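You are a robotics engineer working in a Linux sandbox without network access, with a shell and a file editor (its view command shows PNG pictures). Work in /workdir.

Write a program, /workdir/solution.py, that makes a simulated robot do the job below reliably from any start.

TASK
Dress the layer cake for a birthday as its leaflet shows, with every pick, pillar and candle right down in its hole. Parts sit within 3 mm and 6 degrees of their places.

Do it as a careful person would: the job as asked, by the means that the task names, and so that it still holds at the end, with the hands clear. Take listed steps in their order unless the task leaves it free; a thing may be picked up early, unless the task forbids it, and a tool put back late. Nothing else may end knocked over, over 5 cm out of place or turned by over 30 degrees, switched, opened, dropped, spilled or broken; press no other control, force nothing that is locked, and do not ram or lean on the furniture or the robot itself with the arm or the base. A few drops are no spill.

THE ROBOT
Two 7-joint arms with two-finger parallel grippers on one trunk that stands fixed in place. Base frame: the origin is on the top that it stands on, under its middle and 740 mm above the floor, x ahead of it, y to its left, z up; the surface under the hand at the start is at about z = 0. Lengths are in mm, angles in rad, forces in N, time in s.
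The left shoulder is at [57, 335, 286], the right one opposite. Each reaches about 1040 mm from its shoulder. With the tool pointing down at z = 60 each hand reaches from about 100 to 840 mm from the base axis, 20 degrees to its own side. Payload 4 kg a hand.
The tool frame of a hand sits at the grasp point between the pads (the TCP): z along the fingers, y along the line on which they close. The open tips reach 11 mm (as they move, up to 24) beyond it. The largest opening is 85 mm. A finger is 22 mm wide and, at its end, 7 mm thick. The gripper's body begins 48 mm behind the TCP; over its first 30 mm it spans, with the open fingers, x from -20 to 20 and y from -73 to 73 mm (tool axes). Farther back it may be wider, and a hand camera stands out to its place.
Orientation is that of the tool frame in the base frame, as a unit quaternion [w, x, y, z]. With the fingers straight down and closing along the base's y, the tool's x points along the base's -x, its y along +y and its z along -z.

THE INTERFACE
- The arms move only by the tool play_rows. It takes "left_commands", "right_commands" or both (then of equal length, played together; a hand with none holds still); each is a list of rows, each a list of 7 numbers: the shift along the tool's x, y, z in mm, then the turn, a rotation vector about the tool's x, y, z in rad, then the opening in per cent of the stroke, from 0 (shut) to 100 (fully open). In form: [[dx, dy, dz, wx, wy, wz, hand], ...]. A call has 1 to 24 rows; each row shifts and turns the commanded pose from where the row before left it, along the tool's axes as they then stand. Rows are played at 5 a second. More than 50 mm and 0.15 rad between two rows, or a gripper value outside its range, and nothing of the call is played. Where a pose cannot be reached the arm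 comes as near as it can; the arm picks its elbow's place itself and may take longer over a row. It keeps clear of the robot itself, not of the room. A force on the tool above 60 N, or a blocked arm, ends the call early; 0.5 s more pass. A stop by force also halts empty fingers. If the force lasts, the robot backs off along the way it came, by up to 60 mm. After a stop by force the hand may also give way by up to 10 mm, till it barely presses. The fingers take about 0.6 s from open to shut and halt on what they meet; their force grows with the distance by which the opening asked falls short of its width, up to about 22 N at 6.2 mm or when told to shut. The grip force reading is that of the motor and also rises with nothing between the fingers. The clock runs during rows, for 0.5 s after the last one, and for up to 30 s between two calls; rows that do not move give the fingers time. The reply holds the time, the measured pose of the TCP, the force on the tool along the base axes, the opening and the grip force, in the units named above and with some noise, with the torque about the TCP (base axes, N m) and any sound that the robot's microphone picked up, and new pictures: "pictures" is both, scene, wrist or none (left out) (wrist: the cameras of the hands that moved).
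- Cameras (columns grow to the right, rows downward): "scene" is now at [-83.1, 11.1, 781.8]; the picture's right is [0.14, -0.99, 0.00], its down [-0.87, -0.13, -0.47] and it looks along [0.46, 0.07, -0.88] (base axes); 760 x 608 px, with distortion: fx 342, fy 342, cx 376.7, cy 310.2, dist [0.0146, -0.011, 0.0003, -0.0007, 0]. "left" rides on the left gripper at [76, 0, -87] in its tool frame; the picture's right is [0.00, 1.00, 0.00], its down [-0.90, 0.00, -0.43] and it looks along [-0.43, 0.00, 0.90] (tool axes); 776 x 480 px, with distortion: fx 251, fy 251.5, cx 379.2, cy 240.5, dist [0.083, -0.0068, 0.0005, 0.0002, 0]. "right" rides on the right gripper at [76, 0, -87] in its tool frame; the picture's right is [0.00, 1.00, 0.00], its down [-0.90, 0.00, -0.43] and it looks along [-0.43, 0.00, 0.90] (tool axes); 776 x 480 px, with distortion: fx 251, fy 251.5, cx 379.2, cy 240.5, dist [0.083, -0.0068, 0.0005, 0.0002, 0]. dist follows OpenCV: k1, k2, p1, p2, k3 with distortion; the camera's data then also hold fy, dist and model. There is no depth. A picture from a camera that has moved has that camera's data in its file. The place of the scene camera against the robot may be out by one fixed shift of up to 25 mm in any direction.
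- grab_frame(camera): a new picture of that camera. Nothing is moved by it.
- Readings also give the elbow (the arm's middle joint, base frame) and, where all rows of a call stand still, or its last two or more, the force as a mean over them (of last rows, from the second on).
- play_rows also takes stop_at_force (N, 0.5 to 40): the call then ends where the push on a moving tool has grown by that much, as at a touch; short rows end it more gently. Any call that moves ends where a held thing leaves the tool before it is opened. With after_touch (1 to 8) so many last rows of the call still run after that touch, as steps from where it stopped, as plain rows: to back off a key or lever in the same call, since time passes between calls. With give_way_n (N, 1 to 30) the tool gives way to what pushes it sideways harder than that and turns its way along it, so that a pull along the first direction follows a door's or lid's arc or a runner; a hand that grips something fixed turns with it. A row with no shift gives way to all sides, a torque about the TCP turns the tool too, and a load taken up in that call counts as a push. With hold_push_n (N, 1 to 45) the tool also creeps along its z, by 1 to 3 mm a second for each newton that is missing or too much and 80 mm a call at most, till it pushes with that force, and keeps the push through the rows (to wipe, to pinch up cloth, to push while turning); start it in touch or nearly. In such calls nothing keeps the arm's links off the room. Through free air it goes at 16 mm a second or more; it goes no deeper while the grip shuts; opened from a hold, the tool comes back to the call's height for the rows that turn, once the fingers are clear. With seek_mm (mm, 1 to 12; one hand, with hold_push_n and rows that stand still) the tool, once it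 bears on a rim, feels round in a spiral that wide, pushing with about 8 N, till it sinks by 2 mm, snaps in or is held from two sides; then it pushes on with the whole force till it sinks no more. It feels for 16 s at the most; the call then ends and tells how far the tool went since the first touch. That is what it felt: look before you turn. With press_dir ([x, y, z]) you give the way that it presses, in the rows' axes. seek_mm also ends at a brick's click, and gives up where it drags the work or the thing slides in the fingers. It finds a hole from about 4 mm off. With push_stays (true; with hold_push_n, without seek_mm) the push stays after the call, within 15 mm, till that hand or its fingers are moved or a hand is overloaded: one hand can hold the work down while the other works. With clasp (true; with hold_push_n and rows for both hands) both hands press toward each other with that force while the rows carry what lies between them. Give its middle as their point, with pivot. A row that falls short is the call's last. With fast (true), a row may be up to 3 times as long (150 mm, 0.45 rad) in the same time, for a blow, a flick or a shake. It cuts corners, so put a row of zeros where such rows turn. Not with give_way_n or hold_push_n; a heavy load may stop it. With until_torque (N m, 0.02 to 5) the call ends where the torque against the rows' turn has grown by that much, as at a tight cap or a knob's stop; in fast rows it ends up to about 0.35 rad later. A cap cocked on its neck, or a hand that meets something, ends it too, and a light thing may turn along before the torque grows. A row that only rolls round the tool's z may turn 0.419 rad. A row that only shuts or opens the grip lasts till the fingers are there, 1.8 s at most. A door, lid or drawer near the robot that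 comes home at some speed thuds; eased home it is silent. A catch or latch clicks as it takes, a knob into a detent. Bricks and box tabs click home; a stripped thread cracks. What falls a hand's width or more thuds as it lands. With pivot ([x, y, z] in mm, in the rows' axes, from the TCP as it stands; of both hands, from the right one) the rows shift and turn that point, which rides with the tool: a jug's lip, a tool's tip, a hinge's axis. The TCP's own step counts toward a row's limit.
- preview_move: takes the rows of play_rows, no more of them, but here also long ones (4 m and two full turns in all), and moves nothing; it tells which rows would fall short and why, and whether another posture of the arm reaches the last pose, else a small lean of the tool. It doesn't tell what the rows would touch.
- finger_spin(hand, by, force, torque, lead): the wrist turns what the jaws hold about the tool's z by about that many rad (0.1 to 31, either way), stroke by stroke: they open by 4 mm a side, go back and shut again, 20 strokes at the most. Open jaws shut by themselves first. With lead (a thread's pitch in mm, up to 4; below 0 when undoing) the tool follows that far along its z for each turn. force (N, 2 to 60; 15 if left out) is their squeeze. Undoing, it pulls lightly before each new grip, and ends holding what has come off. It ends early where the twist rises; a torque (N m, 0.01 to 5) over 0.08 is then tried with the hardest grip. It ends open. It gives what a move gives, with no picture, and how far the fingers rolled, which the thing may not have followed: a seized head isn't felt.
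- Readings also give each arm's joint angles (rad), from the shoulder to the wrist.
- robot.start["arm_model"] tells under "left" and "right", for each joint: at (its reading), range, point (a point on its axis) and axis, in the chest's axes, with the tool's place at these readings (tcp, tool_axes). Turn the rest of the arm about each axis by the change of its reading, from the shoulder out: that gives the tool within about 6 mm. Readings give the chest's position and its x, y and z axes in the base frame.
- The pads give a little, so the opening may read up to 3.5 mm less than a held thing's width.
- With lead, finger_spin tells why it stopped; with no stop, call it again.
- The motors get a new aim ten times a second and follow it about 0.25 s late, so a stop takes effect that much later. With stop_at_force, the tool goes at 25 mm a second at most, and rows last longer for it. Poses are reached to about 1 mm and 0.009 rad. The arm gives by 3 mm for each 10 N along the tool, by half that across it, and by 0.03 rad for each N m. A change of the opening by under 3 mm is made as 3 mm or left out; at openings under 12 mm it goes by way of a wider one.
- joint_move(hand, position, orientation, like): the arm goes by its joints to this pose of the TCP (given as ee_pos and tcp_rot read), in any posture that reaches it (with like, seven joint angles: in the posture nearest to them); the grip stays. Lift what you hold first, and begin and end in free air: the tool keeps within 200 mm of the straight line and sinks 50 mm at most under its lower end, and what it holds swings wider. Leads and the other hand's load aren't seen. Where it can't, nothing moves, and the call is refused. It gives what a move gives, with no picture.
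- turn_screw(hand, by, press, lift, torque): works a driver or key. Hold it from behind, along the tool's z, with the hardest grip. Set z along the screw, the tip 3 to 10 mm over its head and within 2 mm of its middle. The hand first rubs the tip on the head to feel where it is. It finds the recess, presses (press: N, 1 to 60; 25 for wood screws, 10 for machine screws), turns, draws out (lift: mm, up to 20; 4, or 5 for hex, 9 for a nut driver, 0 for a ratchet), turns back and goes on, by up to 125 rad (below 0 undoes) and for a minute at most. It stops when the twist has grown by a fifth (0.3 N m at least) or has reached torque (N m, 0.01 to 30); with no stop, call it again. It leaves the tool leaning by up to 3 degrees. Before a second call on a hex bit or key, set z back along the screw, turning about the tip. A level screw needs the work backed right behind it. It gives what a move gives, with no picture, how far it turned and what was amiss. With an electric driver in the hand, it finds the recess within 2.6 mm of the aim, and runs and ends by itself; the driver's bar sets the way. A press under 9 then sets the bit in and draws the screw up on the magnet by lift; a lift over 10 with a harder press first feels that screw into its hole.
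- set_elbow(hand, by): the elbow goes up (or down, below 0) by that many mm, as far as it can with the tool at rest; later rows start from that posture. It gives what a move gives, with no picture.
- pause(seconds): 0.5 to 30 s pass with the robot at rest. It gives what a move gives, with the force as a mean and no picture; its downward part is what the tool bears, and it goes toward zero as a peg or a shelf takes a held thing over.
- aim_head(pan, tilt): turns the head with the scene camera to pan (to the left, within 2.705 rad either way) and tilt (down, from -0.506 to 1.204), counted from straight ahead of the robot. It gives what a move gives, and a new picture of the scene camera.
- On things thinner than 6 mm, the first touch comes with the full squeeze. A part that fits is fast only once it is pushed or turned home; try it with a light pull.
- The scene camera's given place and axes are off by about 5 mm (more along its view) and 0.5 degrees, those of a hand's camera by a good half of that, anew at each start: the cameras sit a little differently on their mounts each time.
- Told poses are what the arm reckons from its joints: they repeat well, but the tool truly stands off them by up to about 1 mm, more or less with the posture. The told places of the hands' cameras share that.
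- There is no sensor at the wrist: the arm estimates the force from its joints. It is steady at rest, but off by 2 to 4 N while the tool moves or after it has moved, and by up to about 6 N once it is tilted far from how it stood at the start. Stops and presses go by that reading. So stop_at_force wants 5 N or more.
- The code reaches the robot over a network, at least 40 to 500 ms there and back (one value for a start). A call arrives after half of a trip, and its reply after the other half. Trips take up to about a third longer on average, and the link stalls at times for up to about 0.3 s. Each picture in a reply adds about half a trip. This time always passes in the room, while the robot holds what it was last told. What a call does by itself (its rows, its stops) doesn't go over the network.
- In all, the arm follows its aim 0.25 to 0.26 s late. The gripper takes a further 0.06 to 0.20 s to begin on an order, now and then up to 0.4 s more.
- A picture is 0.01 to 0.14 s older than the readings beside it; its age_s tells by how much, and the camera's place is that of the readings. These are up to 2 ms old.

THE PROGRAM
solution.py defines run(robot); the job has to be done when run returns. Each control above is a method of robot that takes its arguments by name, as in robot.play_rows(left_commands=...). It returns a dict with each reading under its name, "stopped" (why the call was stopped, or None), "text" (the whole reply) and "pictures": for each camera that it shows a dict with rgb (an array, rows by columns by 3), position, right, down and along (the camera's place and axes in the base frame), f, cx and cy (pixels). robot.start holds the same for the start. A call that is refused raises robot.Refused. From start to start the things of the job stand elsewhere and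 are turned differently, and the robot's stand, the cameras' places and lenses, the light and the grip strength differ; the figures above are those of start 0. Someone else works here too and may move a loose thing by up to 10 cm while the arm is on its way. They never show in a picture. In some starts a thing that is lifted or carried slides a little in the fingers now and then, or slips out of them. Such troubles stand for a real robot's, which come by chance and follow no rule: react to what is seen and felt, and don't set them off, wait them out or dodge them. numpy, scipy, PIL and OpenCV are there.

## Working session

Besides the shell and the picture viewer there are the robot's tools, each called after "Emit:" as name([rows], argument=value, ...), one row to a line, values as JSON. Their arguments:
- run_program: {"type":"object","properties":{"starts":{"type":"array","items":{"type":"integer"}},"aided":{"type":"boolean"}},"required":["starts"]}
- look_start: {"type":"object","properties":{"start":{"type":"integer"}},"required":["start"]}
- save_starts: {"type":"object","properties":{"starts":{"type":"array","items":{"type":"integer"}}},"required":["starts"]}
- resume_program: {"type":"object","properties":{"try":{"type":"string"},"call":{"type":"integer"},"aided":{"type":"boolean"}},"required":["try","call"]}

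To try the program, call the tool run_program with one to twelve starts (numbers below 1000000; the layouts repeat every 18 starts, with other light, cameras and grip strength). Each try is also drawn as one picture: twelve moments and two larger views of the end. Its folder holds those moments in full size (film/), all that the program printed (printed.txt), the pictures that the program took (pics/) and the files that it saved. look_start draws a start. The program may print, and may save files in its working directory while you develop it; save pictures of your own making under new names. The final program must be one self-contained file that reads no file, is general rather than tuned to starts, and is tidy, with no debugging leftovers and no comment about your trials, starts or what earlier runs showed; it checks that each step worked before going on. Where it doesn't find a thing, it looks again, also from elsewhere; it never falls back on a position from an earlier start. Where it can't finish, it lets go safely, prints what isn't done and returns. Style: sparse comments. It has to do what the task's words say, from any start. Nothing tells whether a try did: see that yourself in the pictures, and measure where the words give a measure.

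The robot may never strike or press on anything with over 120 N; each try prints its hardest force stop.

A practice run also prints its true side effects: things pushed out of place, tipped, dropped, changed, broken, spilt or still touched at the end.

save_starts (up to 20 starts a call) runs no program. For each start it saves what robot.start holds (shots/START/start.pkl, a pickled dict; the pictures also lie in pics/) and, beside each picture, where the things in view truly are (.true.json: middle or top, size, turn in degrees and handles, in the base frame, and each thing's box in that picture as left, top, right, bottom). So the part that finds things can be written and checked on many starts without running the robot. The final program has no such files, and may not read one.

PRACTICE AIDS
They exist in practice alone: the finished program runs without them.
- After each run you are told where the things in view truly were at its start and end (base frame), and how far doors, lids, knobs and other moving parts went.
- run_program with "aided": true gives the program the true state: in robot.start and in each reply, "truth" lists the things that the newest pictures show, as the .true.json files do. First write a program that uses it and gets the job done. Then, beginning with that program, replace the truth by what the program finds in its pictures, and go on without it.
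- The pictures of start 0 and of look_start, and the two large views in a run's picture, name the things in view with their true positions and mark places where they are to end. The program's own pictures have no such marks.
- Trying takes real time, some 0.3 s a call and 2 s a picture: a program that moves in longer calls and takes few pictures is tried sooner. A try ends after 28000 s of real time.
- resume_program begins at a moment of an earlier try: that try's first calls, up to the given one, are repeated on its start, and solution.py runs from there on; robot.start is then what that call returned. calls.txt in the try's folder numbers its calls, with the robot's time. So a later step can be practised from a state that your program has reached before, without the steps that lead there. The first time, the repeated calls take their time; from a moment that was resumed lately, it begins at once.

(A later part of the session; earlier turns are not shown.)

```bash
cd /workdir && awk '$1>=1000 && $1<=1230' runs/026_start112/log.txt | cut -c1-230 | head -80
```

```text
1001 666 137   refit cake match 0.63 n 151 vote 0.69 shown 0.66 d [ 1.4 -0.7  0. ] [0.  0.  0.1]
1013 672 139   refit cake match 0.64 n 150 vote 0.72 shown 0.61 d [ 0.3 -0.3  0. ] [0.  0.  0.1]
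1013 672 139   side off [ 1.1  0.1 -0. ]
1013 672 139   grip pillar match 0.52 (0.53) n 205 d [-1.2 -0.3  1.1] [-0.6  1.3  0.3] w 18.4
1016 674 141   refit cake match 0.64 n 150 vote 0.73 shown 0.62 d [-0.1  0.2  0. ] [0.  0.  0.1]
1016 674 141   side off [1.  0.4 0. ]
1016 674 141   grip pillar match 0.50 (0.52) n 209 d [-0.   0.2  0.5] [-0.6  0.4  0.6] w 18.4
1022 678 141    settle 3 [ 0.1 -0.2 -0.2]
1022 678 141   tip at [305.8 101.  125.9] yaw -46 tilt 1 TRUE [-1.8 -1.   2.1] yaw -143.0 tilt 3
1048 707 141    free [ 0.3  0.1  0.   0.   0.3  0.3  0.6  1.2  1.   0.6 -0.1  0.1  0.1  0.1 -0.4 -0.9 -1.1 -1.4 -1.5 -1.4 -2.  -1.3 -1.1 -1.8 -1.4 -1.6 -1.3 -1.3 -1.5] [ 0.5 -0.3 -1.5] [-0.7 -0.5 -1.2]
1052 710 143   refit cake match 0.58 n 144 vote 0.75 shown 0.62 d [-0.3 -0.3  0. ] [ 0.  0. -0.]
1052 710 143   side off [0.7 0.1 0.1]
1052 710 143   seated 0.71 n 169 at [306.  100.1  86.2] yaw 150 tilt 0 TRUE [-2.  -1.1  0.8] yaw -143.0 tilt 0
1052 710 143   off [-0.4 -0.   0.6] [ 0.2 -0.7 -0.3]
1054 712 144   cake 0.42 0.25 [ 2.2  0.5 -0. ] -1.8 
1054 712 144 == pillar at [ 372.1 -206.3   10.9] yaw -112 tilt 91
1063 715 145   refit pillar match 0.00 n 0 vote 0.00 shown 0.00 d [ 0.  0. -0.] [-0.  0.  0.]
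1063 715 145   anew pillar [ 372. -206.   11.] 0.33 -> 0.03 d [ 0.  0. -0.] [-0.  0.  0.]
1063 715 145   lost pillar [ 372.1 -206.3   10.9]
1063 715 145 !!  the pillar is not where it was
1068 718 146   cake 0.43 0.43 [ 0.7  1.1 -0. ] 0.5 
1068 718 146   explore [ 403. -240.   37.] ['pillar']
1074 721 148   cake 0.43 0.43 [ 0.9  1.  -0. ] 0.4 
1074 721 148   anew holder [ 384. -301.    8.] 0.54 -> 0.65 d [0.6 1.  0. ] [0. 0. 0.]
1074 721 148   cand pillar 0.39 [ 377. -194.   39.] -0.02
1074 721 148   cand pillar 0.38 [ 430. -181.   39.] -0.02
1074 721 148   cand pillar 0.37 [ 384. -186.   39.] -0.02
1074 721 148   cand pillar 0.35 [ 387. -187.   39.] -0.02
1074 721 148   cand pillar 0.29 [ 387. -197.   39.] -0.02
1074 721 148 == pillar at [ 377.3 -193.7   38.9] yaw 66 tilt 91
1080 723 149   refit pillar match 0.03 n 134 vote 0.49 shown 1.00 d [-0.6  1.5 -0. ] [ 0.  -0.   1.3]
1080 723 149   anew pillar [ 377. -194.   39.] 0.26 -> 0.37 d [ 4.7  4.6 -0. ] [   0.     0.  -175.5]
1080 723 149   anew holder [ 504. -144.    8.] 0.60 -> 0.59 d [ 1.4 -0.1  0. ] [-0.  -0.   0.9]
1080 723 149   refit rack match 0.45 n 72 vote 0.45 shown 0.65 d [-0.3  0.6 -0. ] [ 0.  0. -0.]
1080 723 149   refit candle match 0.90 n 28 vote 0.81 shown 0.67 d [-0.2 -0.7  0. ] [ 0.  -0.  -5.3]
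1080 723 149   refit candle match 0.90 n 29 vote 0.66 shown 0.67 d [-0.  -0.6  0. ] [ 0.  -0.   1.3]
1086 725 150   refit pillar match 0.08 n 141 vote 0.05 shown 1.00 d [-3.9 -1.3  0. ] [-0.   0.  -0.3]
1086 725 150   anew pillar [ 382. -189.   39.] 0.07 -> 0.34 d [13.3 26.4 -0. ] [ -0.   -0.  173.2]
1086 725 150   refit rack match 0.45 n 64 vote 0.76 shown 0.62 d [ 1.4  0.7 -0. ] [ 0.   0.  -0.8]
1086 725 150   refit candle match 0.00 n 0 vote 0.00 shown 0.00 d [0. 0. 0.] [-0.  0. -0.]
1086 725 150   refit candle match 0.88 n 28 vote 0.93 shown 0.67 d [ 0.1  0.3 -0. ] [-0.   0.   0.6]
1093 727 150   plan left hand over w 12 gap 4.3 [-0.  0. -1.] [-17.1  -0.   17.1] [ 1. -0.  0.]
1096 729 151   refit pillar match 0.04 n 113 vote 0.98 shown 1.00 d [-0.2 -0.4 -0. ] [-0.   0.  -0.3]
1096 729 151   anew pillar [ 395. -163.   39.] 0.51 -> 0.37 d [-0.6 -1.2 -0. ] [ 0.  -0.  -0.4]
1096 729 151   anew holder [ 506. -144.    8.] 0.59 -> 0.70 d [ 0.1 -0.1  0. ] [ 0.   0.  -0.1]
1096 729 151   refit rack match 0.63 n 106 vote 0.33 shown 0.88 d [-0.9 -0.5 -0. ] [-0.   0.   0.9]
1096 729 151   refit candle match 0.90 n 14 vote 0.38 shown 0.59 d [ 0.2 -0.  -0. ] [-0.  -0.   1.2]
1096 729 151   refit candle match 0.80 n 18 vote 0.36 shown 0.67 d [ 0.1 -0.3 -0. ] [0.  0.  2.1]
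1100 731 152   refit pillar match 0.04 n 139 vote 0.56 shown 1.00 d [-0.2  0.1 -0. ] [ 0.  -0.   1.2]
1100 731 152   anew pillar [ 395. -164.   39.] 0.30 -> 0.31 d [-0.3 -0.9 -0. ] [ 0.  -0.   0.1]
1100 731 152   refit rack match 0.62 n 94 vote 0.49 shown 0.80 d [-0.2 -0.2 -0. ] [0.  0.  0.3]
1100 731 152   refit candle match 0.00 n 0 vote 0.00 shown 0.00 d [0. 0. 0.] [-0.  0. -0.]
1100 731 152   refit candle match 0.88 n 25 vote 0.50 shown 0.67 d [ 0.2 -0.4 -0. ] [-0.  -0.   2.6]
1105 734 152    settle 2 [ 0.4  0.2 -0.7]
1108 737 152    settle 1 [ 0.7  0.7 -0.5]
1110 738 152   closed 0.0 [ 0.3 -0.4  0.4] [ 0.7 -2.2 -0.7] at [ 394.3 -164.8   38.9] yaw 63 tilt 91
1111 739 152 !!  the fingers missed the pillar
1117 742 153   cake 0.43 0.43 [ 0.7  1.  -0. ] 0.4 
1117 742 153 == pillar at [ 394.3 -164.8   38.9] yaw 63 tilt 91
1125 744 154   refit pillar match 0.04 n 131 vote 0.67 shown 1.00 d [-0.  0. -0.] [-0.   0.  -0.5]
1125 744 154   anew pillar [ 394. -165.   39.] 0.35 -> 0.31 d [-0.1 -0.2 -0. ] [ 0.  -0.  -0.2]
1125 744 154   refit rack match 0.48 n 105 vote 0.03 shown 0.92 d [ 0.5 -0.5 -0. ] [-0.   0.   0.1]
1125 744 154   refit candle match 0.90 n 32 vote 0.48 shown 0.56 d [ 0.1 -0.2 -0. ] [-0.   0.  -0.4]
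1127 746 155   refit pillar match 0.04 n 132 vote 0.77 shown 1.00 d [ 0.  -0.6  0. ] [ 0.   0.  -0.4]
1127 746 155   anew pillar [ 394. -165.   39.] 0.41 -> 0.31 d [ 0.1 -0.2 -0. ] [ 0.  -0.  -0.1]
1127 746 155   lost holder [ 384.3 -299.9    7.6]
1127 746 155   refit rack match 0.48 n 105 vote -0.05 shown 0.92 d [-0. -0. -0.] [-0.  0.  0.]
1127 746 155   refit candle match 0.89 n 32 vote 0.47 shown 0.56 d [-0.3 -0.  -0. ] [-0.  -0.   5.4]
1133 747 155   plan left hand over w 12 gap 4.4 [-0.  0. -1.] [-18.9  -0.   17. ] [1. 0. 0.]
1135 749 156   refit pillar match 0.04 n 111 vote 0.98 shown 1.00 d [-0.7 -0.6 -0. ] [-0.  -0.   0.9]
1135 749 156   anew pillar [ 394. -165.   39.] 0.51 -> 0.30 d [-0.  -0.1 -0. ] [ 0.  -0.  -0.1]
1135 749 156   refit rack match 0.61 n 105 vote 0.05 shown 0.88 d [-0.3  0.5 -0. ] [-0.  0. -0.]
1135 749 156   refit candle match 0.83 n 17 vote 0.29 shown 0.67 d [-0.2  0.1 -0. ] [ 0.  -0.  -0.2]
1139 751 157   refit pillar match 0.04 n 137 vote 0.86 shown 1.00 d [0.8 0.9 0. ] [ 0.  -0.  -0.3]
1139 751 157   anew pillar [ 394. -165.   39.] 0.45 -> 0.37 d [ 0.1 -0.  -0. ] [ 0.  -0.  -0.1]
1139 751 157   refit rack match 0.63 n 93 vote 0.46 shown 0.81 d [ 0.   0.1 -0. ] [-0.  0. -0.]
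1139 751 157   refit candle match 0.84 n 26 vote 0.51 shown 0.67 d [ 0.3  0.3 -0. ] [ 0.   0.  -0.5]
1142 752 157    settle 0 [-0.5  0.5 -0.1]
1145 755 157    settle 1 [-0.3  0.3 -0.5]
1147 756 157   closed 0.0 [-0.3 -0.6  0.8] [-0.4 -3.   1.4] at [ 394.3 -165.2   38.9] yaw 63 tilt 91
```

```bash
cd /workdir && grep -E 'cand|explore|SURVEYED|anew' runs/026_start112/log.txt | awk '$1<130' | cut -c1-200 | head -60; cat hv.py; cat t/at.py
```

```text
  54  26  15   cand plate 0.68 [460. 318.  36.] 1.0
  54  26  15   cand rack 0.65 [308. 316.  21.] 1.0
  54  26  15   cand hexagon cake 0.51 [ 166. -116.   18.] 1.0
  54  26  15   cand hexagon cake 0.49 [ 247. -107.   18.] 1.0
  54  26  15   cand hexagon cake 0.39 [ 283. -323.   18.] 1.0
  54  26  15   cand bee 0.71 [516.  80.   8.] -0.0
  54  26  15   cand pillar 0.56 [357. 317.  50.] 1.0
  54  26  15   cand pillar 0.54 [358. 261.  50.] 1.0
  54  26  15   cand pillar 0.39 [ 381. -185.   11.] -0.02
  54  26  15   cand pillar 0.23 [ 426. -163.   11.] -0.02
  54  26  15   cand holder 0.48 [ 505. -147.    8.] -0.0
  54  26  15   cand holder 0.27 [ 438. -177.    8.] -0.0
  54  26  15   cand holder 0.25 [ 411. -138.    8.] -0.0
  54  26  15   explore [ 439. -180.    7.] ['rack', 'hive', 'bee', 'holder', 'candle']
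  65  29  17   anew pillar [ 381. -185.   11.] 0.39 -> 0.33 d [ -8.8 -20.9  -0. ] [ 0.  -0.   7.9]
  65  29  17   anew holder [ 505. -147.    8.] 0.48 -> 0.58 d [-0.3  2.8  0. ] [ 0.   0.  -0.2]
  65  29  17   cand rack 0.39 [ 403. -176.   14.] 1.0
  65  29  17   cand candle 0.69 [ 437. -132.   36.] 1.0
  65  29  17   cand candle 0.69 [ 415. -229.   35.] 1.0
  65  29  17   cand candle 0.66 [ 426. -181.   35.] 1.0
  65  29  17   cand holder 0.54 [ 384. -301.    8.] -0.0
  65  29  17   explore [190. 357.   7.] ['hive', 'bee', 'holder']
  85  35  19   cand bee 0.56 [200. 458.   6.] 0.19
  85  35  19   cand bee 0.56 [ 73. 213.   8.] -0.0
  85  35  19   cand bee 0.49 [201. 350.   8.] -0.0
  85  35  19   cand bee 0.42 [265. 420.   8.] -0.0
  85  35  19   explore [ 196. -264.    8.] ['hive', 'bee', 'holder']
 107  42  21   cand hive 0.38 [ 112. -256.   17.] 1.0
 107  42  21   explore [481. 444.   7.] ['bee', 'holder']
 116  46  23   cand bee 0.58 [387. 484.   8.] -0.0
 116  46  23   cand holder 0.41 [488. 440.   8.] 0.0
 116  46  23   cand holder 0.31 [486. 436.   8.] 0.0
 116  46  23 SURVEYED missing [] cpu 18
"""held views: python hv.py RUN N i j k ... -> crops around the held thing (or place) in those records"""
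import sys
from ds import *
def state(D,i,n,S=None):
    st=D[i]; S=S or Job(fake.Fake(n%18))
    for k,c in st['cams'].items(): vars(S.cameras[k]).update(c)
    S.things[:]=[]
    for k,p,pl in st['things']: S.things.append(Thing(getattr(lib,k),p.copy())); S.things[-1].placed=pl
    if S.all(CAKE): S.cake=S.all(CAKE)[0]; S.leaflet=S.all(LEAFLET)[0]
    for a,d in zip(S.arms,st['arms']):
        a.pose,a.q,a.width,a.grip=d['pose'],d['q'],d['width'],d['grip']; a.held=S.things[d['held']] if d['held'] is not None else None
    return S
def crop(D,i,n,near=None,mm=55,size=300,draw=True):
    S=state(D,i,n); v=mkview(S,D[i])
    th=min(S.things[4:],key=lambda t:norm(t.centre-near)) if near is not None else next(a.held for a in S.arms if a.held)
    c=th.centre if near is None else np.array(near,float); u=v.project(c).round(); half=int(mm*v.scale(c)); k=size/(2*half)
    im=cv2.resize(cv2.getRectSubPix(v.raw,(2*half,2*half),tuple(map(float,u-.5))),(size,size),interpolation=cv2.INTER_CUBIC)
    if draw:
        p,_,_=outline(th.kind,th.pose,v,S.around(th))
        for a in (v.project(apply(th.pose,p))-u+half+.5)*k-.5: cv2.circle(im,tuple((a*16).round().astype(int).tolist()),10,(255,0,0),-1,cv2.LINE_AA,4)
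    cv2.putText(im,'%d %s t%d'%(i,v.camera.name,D[i]['t']),(2,12),0,.45,(0,0,255),1); return im
def data(run,n): return stream(f'/workdir/runs/{run}_start{n}/views.pkl')
if __name__=='__main__':
    run,n=sys.argv[1],int(sys.argv[2]); D=data(run,n); ims=[]; near=None; mm=55
    for a in sys.argv[3:]:
        if a=='held': near=None
        elif a[0]=='w': mm=int(a[1:])
        elif ',' in a: near=np.array(eval(a),float)
        else:
            for i in (range(int(a.split('-')[0]),int(a.split('-')[1])+1) if '-' in a else [int(a)]): ims.append(crop(D,i,n,near,mm))
    sheet(ims,5)
"""python t/at.py RUN N x,y,z [count] [mm] [first last] -> best views of a place"""
import sys; sys.path.insert(0,'/workdir')
from hv import *
def best(run,n,p,count=5,mm=60,lo=0,hi=None,D=None):
    D=D or data(run,n); p=np.array(p,float); sc=[]; S=state(D,0,n)
    for i in range(lo,hi or len(D)):
        w=D[i]['view']; told=w['told']; loc=(p-told[:3,3])@told[:3,:3]
        if loc[2]>30 and abs(loc[0]/loc[2])<1.2 and abs(loc[1]/loc[2])<.8: sc.append((w['focal'][0]/norm(loc),i,unit(told[:3,3]-p)))
    sc.sort(key=lambda x:-x[0]); got=[]
    for s,i,d in sc:
        if len(got)<count and all(norm(d-e)>.25 for _,e in got): got.append((i,d))
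    return [crop(D,i,n,p,mm,draw=False) for i,_ in sorted(got,key=lambda x:x[0])]
if __name__=='__main__':
    a=sys.argv; sheet(best(a[1],int(a[2]),eval(a[3]),*map(int,a[4:])),5)
```

```bash
cd /workdir && cat src/d_view.py
```

```text
# ---------------------------------------------------------------- pictures

def ramp(value, low, high):
    return np.clip((value - low) / (high - low), 0, 1)


def chroma(rgb):
    logs = np.log(rgb + 12)
    return logs[..., 0] - logs[..., 1], logs[..., 1] - logs[..., 2]


def lookup(image, pixels):
    flat = pixels.reshape(-1, 2).astype(np.float32)
    padded = np.resize(flat, (len(flat) // 1000 + 1, 1000, 2))
    values = cv2.remap(image, padded, None, cv2.INTER_LINEAR, borderMode=cv2.BORDER_REPLICATE)
    return values.reshape((-1,) + image.shape[2:])[:len(flat)].reshape(pixels.shape[:-1] + image.shape[2:])


class Camera:
    """What has been learnt about a camera: how it sits on its mount, and its colour cast."""

    def __init__(self, name):
        self.name, self.mount, self.gain = name, np.eye(4), None
        self.doubt = 15.0 if name == "scene" else 3.0


class View:
    def __init__(self, camera, picture, arms):
        self.camera, self.raw = camera, picture["rgb"]
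        self.told = frame(np.array(picture["position"], float), picture["along"], np.array(picture["right"], float))
        self.focal = np.array([picture["f"], picture.get("fy", picture["f"])])
        self.middle = np.array([picture["cx"], picture["cy"]])
        self.lens = np.array(picture.get("dist", np.zeros(5)), float)
        self.size = np.array(self.raw.shape[1::-1])
        self.tools = {arm.name: arm.pose for arm in arms}
        self.robot = np.vstack([np.vstack([place_balls(arm.pose, hand_balls(round(arm.width))),
                                           limb_balls(arm.q, arm.side)]) for arm in arms])
        self.robot = self.robot[norm(self.robot[:, :3] - self.eye) > self.robot[:, 3] + 6]
        if camera.gain is None:
            camera.gain = self.grey_balance()

    @property
    def pose(self):
        return self.told @ self.camera.mount

    @property
    def eye(self):
        return self.pose[:3, 3]

    def local(self, points):
        pose = self.pose
        return (points - pose[:3, 3]) @ pose[:3, :3]

    def project(self, points):
        return self.pixels(self.local(points))

    def pixels(self, local):
        depth = np.maximum(local[..., 2], 1.0)
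        x, y = local[..., 0] / depth, local[..., 1] / depth
        k1, k2, p1, p2, k3 = self.lens
        square = np.minimum(x * x + y * y, 6)
        radial = 1 + square * (k1 + square * (k2 + square * k3))
        return stack(x * radial + 2 * p1 * x * y + p2 * (square + 2 * x * x),
                     y * radial + 2 * p2 * x * y + p1 * (square + 2 * y * y)) * self.focal + self.middle

    def scale(self, points):
        """Pixels to the mm."""
        return self.focal[0] / norm(points - self.eye)

    def frames(self, pixels):
        return (np.abs(pixels - self.size / 2) < self.size / 2 - 5).all(-1)

    def shows(self, points, things):
        """Which points are in the picture with neither the robot nor one of the things in front."""
        ray, far = unit(points - self.eye), norm(points - self.eye)
        centres = self.robot[:, :3] - self.eye
        along = np.clip(ray @ centres.T, 0, far[:, None] - 3)
        miss = (centres ** 2).sum(1) - 2 * along * (ray @ centres.T) + along ** 2
        seen = self.frames(self.project(points)) & (miss > (self.robot[:, 3] + 0.5) ** 2).all(1)
        back = np.minimum(2.5 + np.geomspace(2, 420, 26) - 2, far[seen, None] - 130).clip(2.5)
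        probes = points[seen, None] - ray[seen, None] * back[..., None]
        seen[seen] = (distance(probes, things, far=1.0) > 0).all(1)
        return seen

    def grey_balance(self):
        """Gains that make the table's top grey; it is what most of the picture shows around the robot."""
        pixels = self.project(stack(*combos(np.arange(0, 520, 8), np.arange(-500, 500, 8)), 0))
        colours = lookup(cv2.blur(self.raw, (3, 3)), pixels[self.frames(pixels)]).astype(float)
        colours = colours[colours.max(1) > 60]
        hues = stack(*chroma(colours))
        crowd = (norm(hues[::20, None] - hues) < 0.025).sum(1) * (norm(hues[::20]) < 0.28)
        grey = colours[norm(hues - hues[::20][crowd.argmax()]) < 0.04].mean(0)
        return (grey.mean() / grey).astype(np.float32)

    @property
    @functools.lru_cache(maxsize=6)
    def rgb(self):
        return cv2.GaussianBlur(self.raw * self.camera.gain, (0, 0), 0.7)

    def colour(self, name):
        """How much each pixel has a colour, from 0 to 1."""
        return self.colours[name] / np.float32(255)

    def colours(self):
        red, yellow = chroma(self.rgb)
        green, blue = self.rgb[..., 1], self.rgb[..., 2]
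        scale = self.focal[0] / max(self.eye[2], 150)

        def bump(image, operation, size):
            kernel = np.ones((int(size * scale) | 1,) * 2, np.uint8)
            return cv2.morphologyEx(np.log(image + 12), operation, kernel)

        grey = ramp(red + yellow, 0.5, 0.3) * ramp(red, -0.2, -0.1)
        stripes = ramp(bump(green, cv2.MORPH_BLACKHAT, 9), 0.08, 0.3)
        golden = ramp(yellow, 0.3, 0.55) * ramp(red, 0.42, 0.3) * ramp(yellow - 2 * red, -0.05, 0.15)
        level = np.log(cv2.medianBlur(np.where(grey > 0.5, blue, np.median(blue[grey > 0.5])).clip(0, 255).astype(np.uint8),
                                      min(int(45 * scale), 99) | 1) + 12.0).astype(np.float32)
        maps = {"tan": ramp(yellow, 0.17, 0.27) * ramp(yellow, 0.9, 0.7) * ramp(red, 0.02, 0.06) * ramp(red, 0.52, 0.44),
                "orange": ramp(yellow, 0.55, 0.8) * ramp(red, 0.16, 0.24),
                "bee": ramp(cv2.GaussianBlur(golden, (0, 0), 1.8 * scale), 0.1, 0.45)
                * ramp(cv2.GaussianBlur(stripes, (0, 0), 2.5 * scale), 0.03, 0.2),
                "golden": golden,
                "white": grey * ramp(np.log(self.rgb[..., 0] + 12) - level, 0.03, 0.16),
                "blue": ramp(red, -0.1, -0.3),
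                "line": stripes,
                "paper": ramp(red + yellow, 0.04, 0.09) * ramp(red + yellow, 0.3, 0.2),
                "table": ramp(red + yellow, 0.09, 0.04) * ramp(green, 40, 70)}
        return {name: (255 * image).astype(np.uint8) for name, image in maps.items()}

    def cover(self, things, margin=2.0):
        """Where the picture shows neither the robot nor one of the things."""
        free = np.zeros(self.raw.shape[:2], np.uint8)
        free[4:-4, 4:-4] = 1
        sphere = np.vstack([ring(np.sin(a), np.cos(a), 8) for a in (-1.1, -0.4, 0.4, 1.1)])
        groups = [apply(t.pose, s.skin)[None] for t in things for s in t.kind.solids if s.half.max() < 500]
        for shapes in map(self.local, groups + [self.robot[:, None, :3] + sphere * (self.robot[:, None, 3:] + 1)]):
            ahead, pixels = shapes[..., 2] > 10, self.pixels(shapes).clip(-3e4, 3e4).round().astype(np.int32)
            for i in np.flatnonzero((ahead & (norm(shapes[..., :2]) < 2.5 * shapes[..., 2])).any(1)):
                cv2.fillConvexPoly(free, cv2.convexHull(pixels[i, ahead[i]]), 0)
        size = int(2 * margin * self.focal[0] / max(self.eye[2], 150)) | 1
        return cv2.erode(free, np.ones((size, size), np.uint8)).astype(np.float32)


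# ---------------------------------------------------------------- fitting a thing to pictures

# The mix of red, green and blue in which each colour is brighter than what lies around it.
CONTRAST = {"white": (0.1, 0.2, 0.7), "dark": (-0.4, -0.4, -0.2), "tan": (0.5, 0, -0.7), "orange": (0.4, 0, -0.8),
            "bee": (0, -0.1, -0.9), "blue": (-0.9, -0.1, 0.1), "paper": (0.8, 0.2, -0.3), "line": (-0.5, -0.5, 0)}
RIM_COLOURS = list(CONTRAST)


def facing(a, b, c):
    return unit(np.cross(b - a, c - a))


def outline(kind, pose, view, things):
    """The visible points on a thing's outline: own frame, normals in the picture, colours."""
    eye = apply(inv(pose), view.eye[None])[0]
    marks = [(points, colour) for points, colour in kind.marks if unit(eye - points[0]) @ facing(*points[:3]) > 0.35]
    rims = []
    for points, colour in [*kind.hulls, *marks]:
        local = view.local(apply(pose, points))
        if local[:, 2].min() < 15:
            return np.zeros((0, 3)), np.zeros((0, 2)), np.zeros(0, int)
        flat = local[:, :2] / local[:, 2:] * view.focal
        order = cv2.convexHull(flat.astype(np.float32), returnPoints=False)[:, 0]
        order = np.append(order, order[0])
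        along = np.diff(flat[order], axis=0)
        rims.append((points[order], flat[order], unit(along[:, ::-1] * [1, -1]), np.cumsum(np.r_[0, norm(along)]), colour))
    found = []
    for index, (points, flat, _, length, colour) in enumerate(rims):
        count = int(np.clip(length[-1] / 2.5, 8, 110))
        at = np.interp((np.arange(count) + 0.5) * length[-1] / count, length, np.arange(len(length)))
        side, part = at.astype(int), (at % 1)[:, None]
        here = flat[side] + part * (flat[side + 1] - flat[side])
        keep = np.full(count, colour is not None)
        for other, (_, rim, normals, _, tint) in enumerate(rims[:len(kind.hulls)]):
            if other != index and (index < len(kind.hulls) or tint is None):
                keep &= (here @ normals.T - (rim[:-1] * normals).sum(1)).max(1) > 0.7
        step = (points[side + 1] - points[side])[keep]
        found.append((points[side][keep] + part[keep] * step, unit(step),
                      np.full(keep.sum(), RIM_COLOURS.index(colour or "white"))))
    points, steps, colours = map(np.concatenate, zip(*found))
    seen = view.shows(apply(pose, points), things)
    points, steps = points[seen], steps[seen]
    along = view.project(apply(pose, points + 0.2 * steps)) - view.project(apply(pose, points))
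    return points, unit(along[:, ::-1] * [1, -1]), colours[seen]


def find_edges(view, pixels, normals, colours, span):
    """How far along its normal each point's edge lies, in pixels, and how clear it is, from 0 to 1."""
    offsets = np.arange(-span - 2, span + 2.1, 0.5)
    profile = lookup(view.rgb, pixels[:, None] + normals[:, None] * offsets[:, None])
    own = (profile * np.array(list(CONTRAST.values()))[colours, None]).sum(-1)
    response = np.maximum(own[:, 2:-4] - own[:, 4:-2], 0.3 * norm(profile[:, 2:-4] - profile[:, 4:-2]))
    lines = colours == RIM_COLOURS.index("line")
    response[lines] = (own[:, 3:-3] - (own[:, :-6] + own[:, 6:]) / 2)[lines].clip(0)
    offsets, rows = offsets[3:-3], np.arange(len(pixels))
    before, here, after = response[:, :-2], response[:, 1:-1], response[:, 2:]
    peaks = np.where((here >= before) & (here > after), here, 0)
    best = (np.sqrt(peaks) * np.exp(-(offsets[1:-1] / span) ** 2)).argmax(1)
    before, here, after = before[rows, best], here[rows, best], after[rows, best]
    offset = offsets[best + 1] + 0.25 * ((after - before) / np.maximum(2 * here - before - after, 1e-3)).clip(-1, 1)
    strength = (peaks[rows, best] / (0.035 * (profile.mean((1, 2)) + 25))) ** 2
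    return offset, strength / (1 + strength)


def fit(kind, pose, views, things, doubt, carriers=None, exact=1, spans=(5, 4, 3, 2, 1.2, 0.8)):
    """Moves a pose till the outline lies on the edges in the views.

    doubt holds how far each of the pose's shifts and turns may be off. With carriers, one for each view,
    the pose counts from these. The first views, as many as exact says, count as true; the others may slip.
    Returns the pose, the share of the outline that is matched, and how many points that rests on."""
    middle = shift(kind.centre)
    prior = pose @ middle
    carriers = carriers or [np.eye(4)] * len(views)
    slips = np.zeros((len(views), 3))
    slip_doubt = np.repeat([0.1 if i < exact else view.camera.doubt for i, view in enumerate(views)], 3)
    stiffness = np.diag(1 / np.concatenate([doubt, slip_doubt]) ** 2)
    axes = np.kron(np.eye(2), pose[:3, :3])
    stiffness[:6, :6] = axes.T @ stiffness[:6, :6] @ axes
    matched = count = 0
    for span in spans:
        square = stiffness.copy()
        force = -stiffness @ np.concatenate([untwist(inv(prior) @ pose @ middle), slips.ravel()])
        matched = count = 0
        for i, view in enumerate(views):
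            world = shift(slips[i]) @ carriers[i] @ pose
            points, normals, colours = outline(kind, world, view, things)
            if len(points) < 6:
                continue
            places = apply(world, points)
            pixels = view.project(places)
            scale = view.scale(places.mean(0))
            reach = max(span * scale, 1.5)
            offset, clear = find_edges(view, pixels, normals, colours, reach)
            slope = np.einsum("knp,np->nk", view.project(places + 0.1 * np.eye(3)[:, None]) - pixels, normals) / 0.1
            own = slope @ world[:3, :3]
            jacobian = np.zeros((len(points), len(square)))
            jacobian[:, :3], jacobian[:, 3:6] = own, np.cross(points - kind.centre, own)
            jacobian[:, 6 + 3 * i:9 + 3 * i] = slope
            weight = clear / (1 + (offset / (0.4 * reach)) ** 2) / (0.5 + 0.3 * reach) ** 2
            square += jacobian.T @ (jacobian * weight[:, None])
            force += jacobian.T @ (weight * offset)
            matched += (clear * np.exp(-(offset / (0.7 + 0.35 * scale)) ** 2)).sum()
            count += len(points)
        step = np.linalg.solve(square, force)
        pose = pose @ middle @ twist(step[:6]) @ inv(middle)
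        slips += step[6:].reshape(-1, 3)
    return pose, matched / max(count, 1), count


def standing(doubt, turning=0.3):
    return np.array([doubt, doubt, 0.05, 0.001, 0.001, turning])


def loose(doubt, turning):
    return np.array([doubt] * 3 + [turning] * 3)


def dots_of(kind, pose):
    """A bee that stands shows its wings, while its spike is hidden or in the shade."""
    return STANDING_BEE_DOTS if kind is BEE and pose[2, 2] > 0.9 else kind.dots


def agreement(kind, pose, view, things):
    """How well the colours in a view speak for a pose, from -1 to 1, and the share that it shows."""
    vote = shown = 0
    for points, colour, weight in dots_of(kind, pose):
        points = apply(pose, points)
        seen = view.shows(points, things)
        vote += weight * (seen * (2 * lookup(view.colour(colour), view.project(points)) - 1)).mean()
        shown += abs(weight) * seen.mean()
    return vote / (shown + 0.05), shown / sum(abs(weight) for _, _, weight in dots_of(kind, pose))


class Evidence:
    """What some views tell about the places that the known things above a level leave free."""

    def __init__(self, views, things, level=0):
        self.views, self.free = views, [view.cover([thing for thing in things if thing.centre[2] > level]) for view in views]

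    def sharpness(self, points):
        """For each view, the pixels to the mm with which it shows each point."""
        sharp = []
        for view, free in zip(self.views, self.free):
            local = view.local(points)
            steep = ramp(unit(view.eye - points)[..., 2], 0.3, 0.75)
            sharp.append(lookup(free, view.pixels(local)) * view.scale(points) * steep * (local[..., 2] > 20))
        return np.array(sharp)

    def vote(self, dots, poses, most=99):
        """How well the colours speak for each of the poses."""
        middles = poses[:, :3, 3]
        weights = self.sharpness(np.vstack([apply(poses[::len(poses) // 20 + 1], d[0]).reshape(-1, 3) for d in dots])).mean(1)
        total, trust = np.zeros(len(middles)), 1e-6
        for i in np.argsort(-weights)[:most]:
            view = self.views[i]
            for points, colour, weight in dots:
                signed = (2 * view.colour(colour) - 1) * self.free[i]
                total += weights[i] * weight * lookup(signed, view.project(apply(poses, points))).mean(1)
            trust += weights[i]
        return total / trust / sum(abs(d[2]) for d in dots)

    def share(self, colour, level, floor):
        """A map of how much of a colour shows at some height over a floor."""
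        points = floor.points * [1, 1, 0] + level * Z
        weights = self.sharpness(points) ** 2
        total = sum(w * lookup(view.colour(colour), view.project(points)) for w, view in zip(weights, self.views))
        return floor.picture(total / (weights.sum(0) + 0.02))

    def spots(self, colour, radius, level, floor):
        """The middles and strengths of the patches of a colour, best first."""
        share = cv2.GaussianBlur(self.share(colour, level, floor), (0, 0), 0.6 * radius / floor.step)
        peaks = (share == ndimage.maximum_filter(share, int(2 * radius / floor.step) + 1))[floor.inside]
        share = share[floor.inside]
        peaks = np.flatnonzero(peaks & (share > 0.13))
        return [(floor.points[i] * [1, 1, 0] + level * Z, share[i]) for i in peaks[np.argsort(-share[peaks])]]


class Floor:
    """A grid over a level surface on which things may lie."""
    step = 3.0

    def __init__(self, level, holds):
        cells = stack(*np.meshgrid(np.arange(-260, 760, self.step), np.arange(-720, 720, self.step)), level)
        self.level, self.inside = level, holds(cells)
        self.points = cells[self.inside]

    def picture(self, values):
        image = np.zeros(self.inside.shape, np.float32)
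        image[self.inside] = values
        return image


# For each kind: the colour, radius and own place of the patch by which it is spotted, how far off that may be,
# and the ways in which it can rest, the usual ones first: tilt, roll and the height of the patch.
SPOTTING = {
    PLATE: ("orange", 70, PLATE_TOP, 21, [(0, 0, PLATE_TOP)]),
    BIG_RACK: ("tan", 65, 42, 36, [(0, 0, 42)]),
    SMALL_RACK: ("tan", 42, 28, 36, [(0, 0, 28)]),
    HEXAGON: ("tan", 24, HEX_TOP, 12, [(0, 0, HEX_TOP)]),
    HIVE: ("orange", 14, 18, 6, [(0, 0, 18), (95, 0, 15.3)]),
    BEE: ("bee", 9, 39, 6, [(90, 90, 8), (79, 90, 8.5), (135, 90, 8), (180, 0, 8), (70, 0, 14.3), (90, 0, 14), (0, 0, 11)]),
    PILLAR: ("white", 10, 55, 30, [(91.4, 0, 10.6)]),
    HOLDER: ("white", 7, 25, 6, [(90, 0, 7.6), (180, 0, 8)]),
    CANDLE: ("blue", 6, 25, 18, [(90, 0, 4)]),
}


def resting_poses(kind, level):
    """For each way in which a thing can rest on a surface, its poses with its spotted patch above the origin."""
    _, _, spot, _, rests = SPOTTING[kind]
    for tilt, roll, up in rests:
        period = 360 if tilt % 180 else 360 / (kind.symmetry or 360)
        lying = shift((level + up) * Z) @ turn("y", rad(tilt)) @ turn("z", rad(roll)) @ shift(-spot * Z)
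        if lying[2, 3] > -2:
            yield turn("z", rad(np.arange(0, period, min(15, 350 / kind.radius)))) @ lying


def identify(kind, place, level, evidence, things, guesses=()):
    """The merit and the best pose of a kind of thing at a spotted patch."""
    def judge(pose, doubt, rarity):
        pose, match, count = fit(kind, pose, views, things, doubt)
        return (match + evidence.vote(dots_of(kind, pose), pose[None], 3)[0]) / 2 * count / (count + 15) - rarity, pose

    _, radius, spot, window, rests = SPOTTING[kind]
    sharp = evidence.sharpness(place * [1, 1, 0] + ring(level + min(radius, spot), radius, 8)).mean(1)
    views = [evidence.views[i] for i in np.argsort(-sharp)[:4] if sharp[i] > 0.4 * sharp.max()]
    steps = np.linspace(-window, window, min(2 * window // 3 + 1, 13))
    shifts = shift(grid(steps, steps, 0) + place * [1, 1, 0])[:, None]
    groups = [(shifts @ turns).reshape(-1, 4, 4) for turns in resting_poses(kind, level)]
    poses, ways = np.concatenate(groups), np.repeat(np.arange(len(groups)), [len(group) for group in groups])
    votes = np.concatenate([evidence.vote(dots_of(kind, group[0]), group, 3) for group in groups]) - 0.02 * ways
    found = [(0, None)] + [judge(pose, standing(4), -0.03) for pose in guesses]
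    for _ in range(2 + len(rests)):
        best = votes.argmax()
        if votes[best] > 0.05:
            found.append(judge(poses[best], standing(4), 0.008 * ways[best]))
        votes[(ways == ways[best]) & (norm(poses[:, :3, 2] - poses[best, :3, 2]) < 0.5)] = -1
    found.sort(key=lambda pair: -pair[0])
    if kind in (BEE, HOLDER, PILLAR, CANDLE) and found[0][0] < 0.6:
        found += [judge(pose, np.array([4, 4, 2, 0.3, 0.3, 0.3]), 0.08) for _, pose in found[:3] if pose is not None]
    return max(found, key=lambda pair: pair[0])


def find_ring(view, centre, radius):
    """The pixel at the middle of the white ring round a hole near centre, or None."""
    steps = np.arange(-66, 67) / 3
    across = stack(*np.meshgrid(steps, steps), 0)
    patch = lookup(view.rgb, view.project(centre + across)) @ np.float32([-0.3, 0, 1])
    trim = 66 - int(3 * radius + 6)
    far = norm(across[trim:-trim, trim:-trim])
    match = cv2.matchTemplate(patch, ((far < radius) & (far > radius - 3.3)).astype(np.float32), cv2.TM_CCOEFF_NORMED)
    _, quality, _, corner = cv2.minMaxLoc(match)
    centre = centre + np.append(np.subtract(corner, trim) / 3, 0)
    spokes = ring(0, 1, 48)
    for span in (2.5, 1.5):
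        radii = radius + np.linspace(-span, span, 31)
        blue = lookup(view.rgb, view.project(centre + spokes[:, None] * radii[:, None]))[..., 2]
        fall = np.maximum(-np.gradient(blue, axis=1), 0) ** 3 + 1e-9
        edge = fall @ radii / fall.sum(1)
        circle = least_squares(lambda c: spokes[:, :2] @ c[:2] + c[2] - edge, [0, 0, radius], loss="soft_l1", f_scale=0.1)
        centre, radius = centre + np.append(circle.x[:2], 0), circle.x[2]
    return view.project(centre) if quality > 0.5 and np.abs(circle.fun).mean() < 0.25 else None


def rings_in(view, cake, things):
    """Pairs of a hole's place on the cake and the pixel where it shows."""
    pairs = []
    for holes, radius in ((PILLAR_HOLES, 10.4), (BEE_HOLES, 6.4)):
        for hole, centre in zip(holes, apply(cake, holes)):
            if unit(view.eye - centre)[2] > 0.55 and view.shows(centre + ring(0, radius + 3, 8), things).all():
                pixel = find_ring(view, centre, radius)
                if pixel is not None:
                    pairs.append((hole, pixel))
    return pairs


def calibrate(camera, views, cake, things, doubt):
    """Finds how a camera sits, and with it the cake; doubt is that of both. Returns the cake's pose."""
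    for _ in range(2):
        sights = [(view, *map(np.array, zip(*pairs))) for view in views if (pairs := rings_in(view, cake, things))]
        if sum(len(holes) for _, holes, _ in sights) < 3 * len(views):
            raise Trouble(f"the {camera.name} camera does not show the cake's holes")

        def misfit(change):
            camera.mount = twist(change[:6])
            errors = [(view.project(apply(cake @ twist(change[6:]), holes)) - pixels).ravel() / 0.3
                      for view, holes, pixels in sights]
            return np.concatenate(errors + [change / doubt])

        change = least_squares(misfit, np.zeros(12), x_scale=doubt, loss="soft_l1").x
        if np.percentile(np.abs(misfit(change)[:-12]), 85) > 5:
            raise Trouble(f"the pictures of the {camera.name} camera don't agree")
        cake = cake @ twist(change[6:])
    return cake
```

```bash
cd /workdir && python t/at.py 026 112 394,-165,30 10 110 10 160
```

```text
Traceback (most recent call last):
  File "/workdir/t/at.py", line 14, in <module>
    a=sys.argv; sheet(best(a[1],int(a[2]),eval(a[3]),*map(int,a[4:])),5)
                      ~~~~^^^^^^^^^^^^^^^^^^^^^^^^^^^^^^^^^^^^^^^^^^^
  File "/workdir/t/at.py", line 12, in best
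    return [crop(D,i,n,p,mm,draw=False) for i,_ in sorted(got,key=lambda x:x[0])]
            ~~~~^^^^^^^^^^^^^^^^^^^^^^^
  File "/workdir/hv.py", line 15, in crop
    th=min(S.things[4:],key=lambda t:norm(t.centre-near)) if near is not None else next(a.held for a in S.arms if a.held)
       ~~~^^^^^^^^^^^^^^^^^^^^^^^^^^^^^^^^^^^^^^^^^^^^^^^
ValueError: min() iterable argument is empty
```

View /workdir/v/a.png

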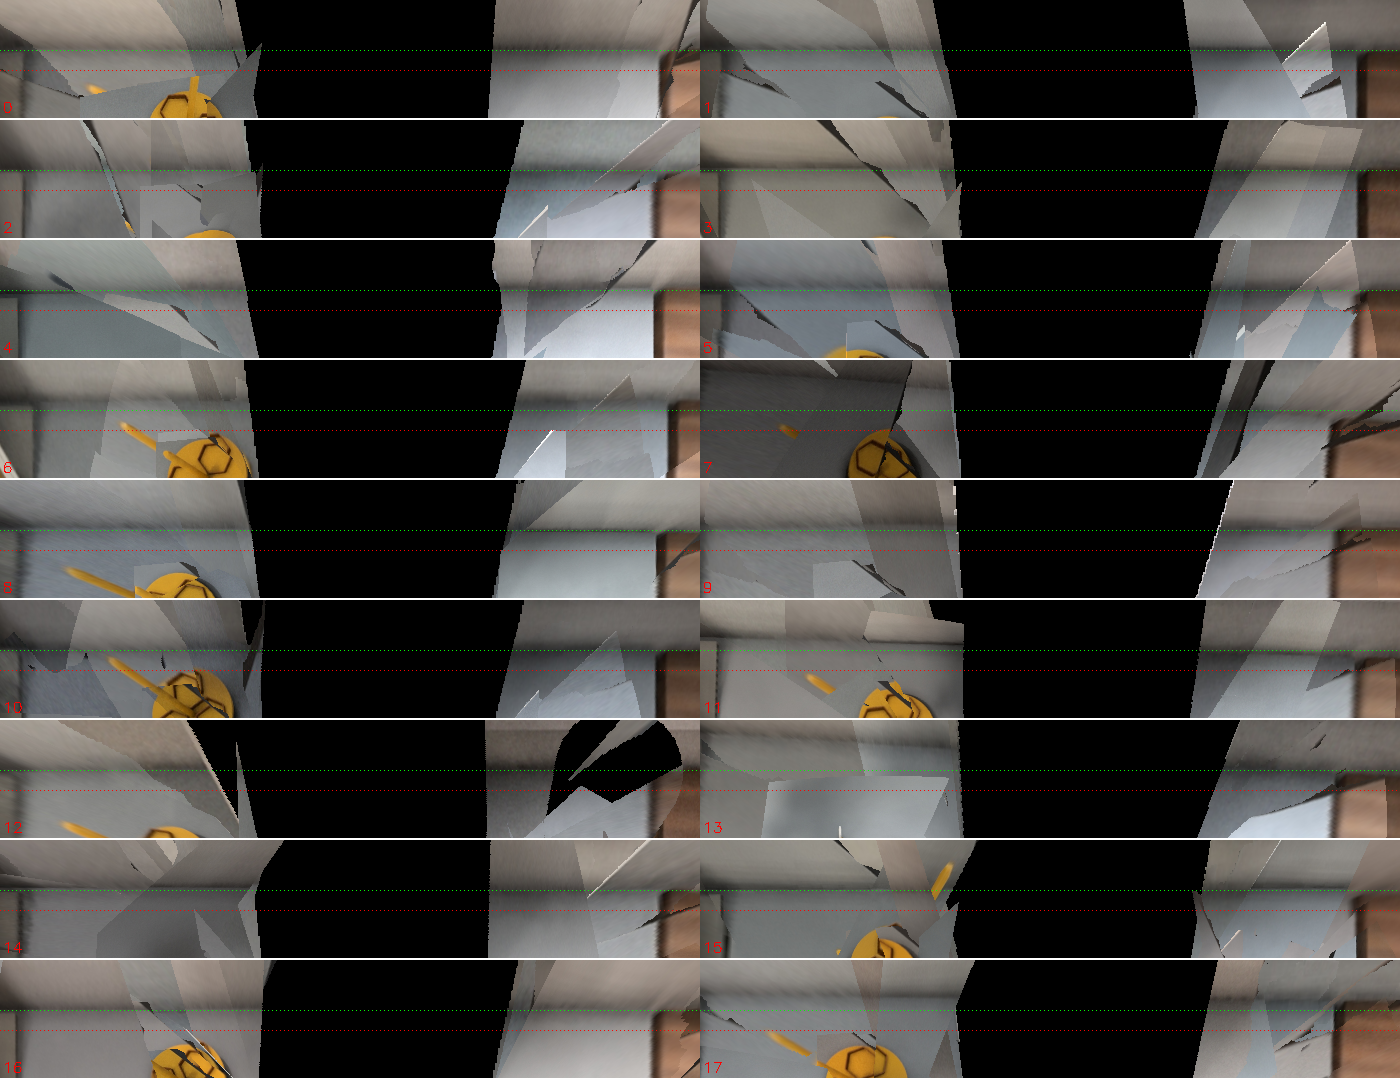

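```bash
cd /workdir && python t/at.py 026 112 394,-165,30 10 110 16 160
```

```text
(no output)
```

View /workdir/v/a.png

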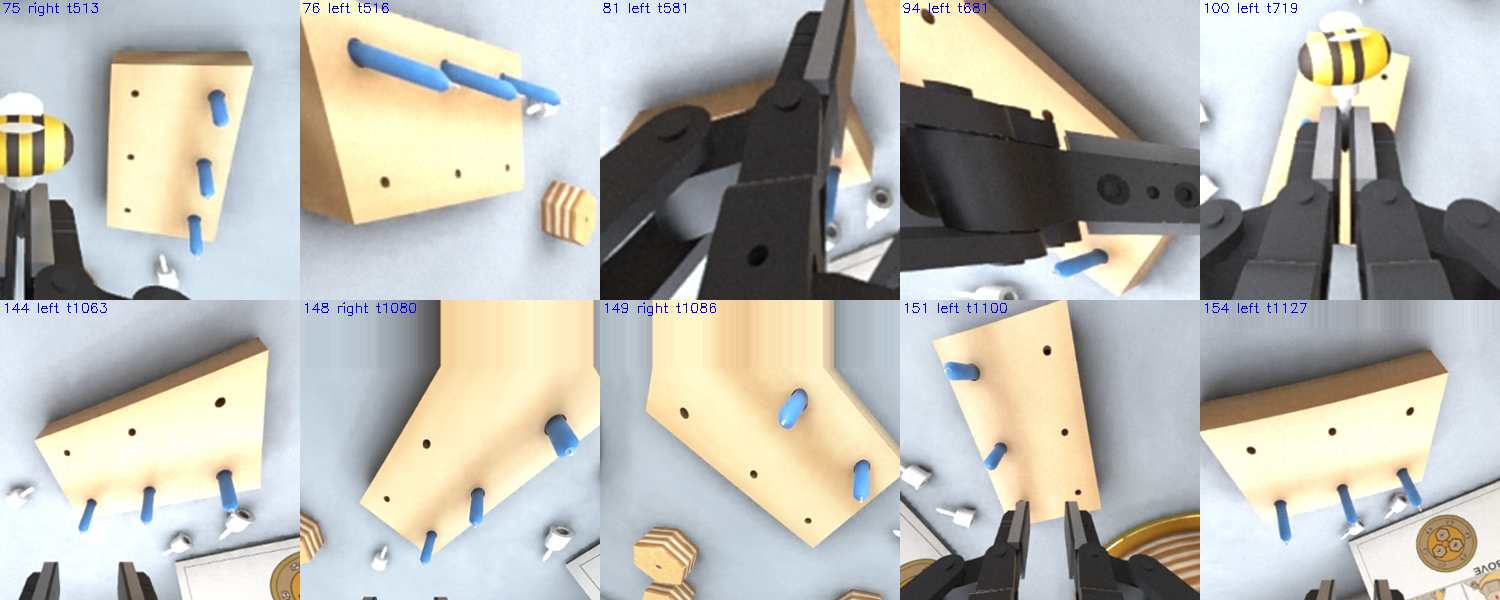

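```bash
cd /workdir && grep -vE 'refit|cake 0|settle|side off|  grip|STOP' runs/026_start113/log.txt | awk '$1>=690 && $1<=1000' | cut -c1-170 | head -120
```

```text
 692 421 122   tip at [206.  -37.1 107.8] yaw -60 tilt 0
 711 446 122    free [-1.  -1.4 -0.9 -0.6 -0.7 -0.6 -0.6 -0.7 -0.8 -0.6 -0.7 -0.7 -0.8  0.8  0.5 -0.1  0.8  0.4 -0.9 -0.6 -0.9 -0.1  0.5 -1.  -0.9] [-0.7 -0.2 -0.9] [ 0. 
 715 449 124   seated 0.57 n 67 at [205.7 -36.4  76.7] yaw -62 tilt 1
 715 449 124   off [ 0.1 -0.1 -0.8] [ 1.4  0.8 -2.6]
 716 451 125 == bee at [361.  203.    5.8] yaw 176 tilt 79
 724 454 126   anew pillar [336. 207.  11.] 0.55 -> 0.68 d [1.  0.4 0. ] [ 0.  -0.   0.1]
 727 455 126   push pillar left [-0.5 -0.2 -0.8] [ 0. 34.  0.]
 740 461 127 !!  the bee can't be gripped where it is
 741 463 128   explore [ 289. -228.   37.] ['bee', 'pillar']
 752 467 130   anew holder [ 234. -318.    8.] 0.64 -> 0.69 d [-0.1  0.   0. ] [-0.  -0.  -0.1]
 752 467 130   anew holder [ 266. -302.   36.] 0.41 -> 0.43 d [-1.5  0.1 -0. ] [-0.  -0.  -3.9]
 752 467 130   cand pillar 0.43 [ 278. -267.   39.] -0.02
 752 467 130   cand pillar 0.42 [ 278. -270.   39.] -0.02
 752 467 130   cand pillar 0.38 [ 295. -230.   39.] -0.02
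 752 467 130   cand pillar 0.36 [ 285. -266.   39.] -0.02
 752 467 130   explore [367. 213.   8.] ['bee']
 759 470 132   cand bee 0.57 [361. 202.   6.] 0.19
 759 470 132 == bee at [361.5 202.3   5.8] yaw 175 tilt 79
 777 475 133   plan right hand over w 4 gap 3.1 [-0.  0. -1.] [-12.5  -0.   24. ] [ 1.   0.  -0.2]
 788 482 135   closed 4.1 [ 1.2  0.3 -2.4] [-0.8  0.5  3.7] at [361.5 203.7   5.8] yaw 175 tilt 79
 789 483 135 !!  the right arm did not get there: stopped in row 6 (right hand): the held thing left the tool; the commanded pose is now the measured one
 791 484 135   GONE at [361.8 202.2 118.8] yaw 175 tilt 79
 794 486 136   explore [361. 234.   9.] ['bee']
 800 489 138   cand bee 0.66 [353. 221.   6.] 0.19
 800 489 138 == bee at [352.8 221.1   5.8] yaw 145 tilt 79
 809 492 139   push bee left [-0.3 -0.2 -0.9] [ 41.7 -41.7   0. ]
 819 499 140 !!  the left arm did not get there: stopped in row 3 (left hand): the force on the tool changed by as much as was asked; the commanded pose now lies on the r
 820 501 141 == bee at [122.  308.6  17.9] yaw -10 tilt 135 TRUE [-0.   0.4  1.1] yaw 171.0 tilt 135
 833 505 142   push bee right [-0.5  0.2 -0.8] [ -29.5 -110.1    0. ]
 852 512 143 !!  the bee can't be gripped where it is
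 857 515 144   explore [151. 132.   8.] ['bee']
 861 518 146   cand bee 0.55 [105. 213.  22.] -1.0
 861 518 146   cand bee 0.22 [204.  55.  75.] 1.0
 861 518 146 == bee at [104.9 213.3  22. ] yaw 176 tilt 180 TRUE [ 0.1 -0.3  1. ] yaw -178.0 tilt 180
 868 522 147   plan right hand over w 4 gap 15.0 [-0.1  0.  -1. ] [-1.3 -0.   4.7] [ 0.1 -0.   1. ]
 883 536 149   closed 3.6 [ 0.3 -0.2 -0.9] [ 0.   0.3 -1.8] at [105.1 213.   22. ] yaw -178 tilt 180 TRUE [-0.1  0.   1. ] yaw -178.0 tilt 180
 913 550 153   taken 16.1 [1.1 0.6 2. ] [0.8 0.1 1.6] at [444.7  86.5 198.7] yaw 2 tilt 88 TRUE [ 0.3 -1.5  0.3] yaw 7.0 tilt 89
 940 565 158   tip at [284.6 -83.5 108.3] yaw 180 tilt 0 TRUE [ 0.4  0.5 -1.3] yaw 180.0 tilt 1
 959 590 158    free [ 0.8  0.7 -0.4 -0.1 -0.3 -0.2  0.   0.1  0.1 -0.3  0.3  0.3  0.1  0.9  0.  -0.6  0.   1.   0.5  1.6  1.3  1.2  0.  -0.4 -0.4] [ 0.1  1.9 -0.4] [-1. 
 962 593 160   seated 0.59 n 64 at [285.  -83.1  77.1] yaw 1 tilt 1 TRUE [-0.   1.1 -2.1] yaw 180.0 tilt 0
 962 593 160   off [-0.2 -0.2 -0.3] [ 1.4 -0.7  1.1]
 963 595 161 == bee at [352.2 221.2   5.8] yaw 144 tilt 79
 968 596 161   push bee left [-0.3 -0.2 -0.9] [ 59.4 -59.4   0. ]
 977 601 162 !!  the left arm did not get there: stopped in row 3 (left hand): the force on the tool changed by as much as was asked; the commanded pose now lies on the r
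 981 604 163 == bee at [353.3 220.9   5.8] yaw 145 tilt 79
 989 607 164   push bee left [-0.4 -0.6 -0.7] [ 59.4 -59.4   0. ]
1000 613 165 !!  the left arm did not get there: stopped in row 3 (left hand): the force on the tool changed by as much as was asked; the commanded pose now lies on the r
```

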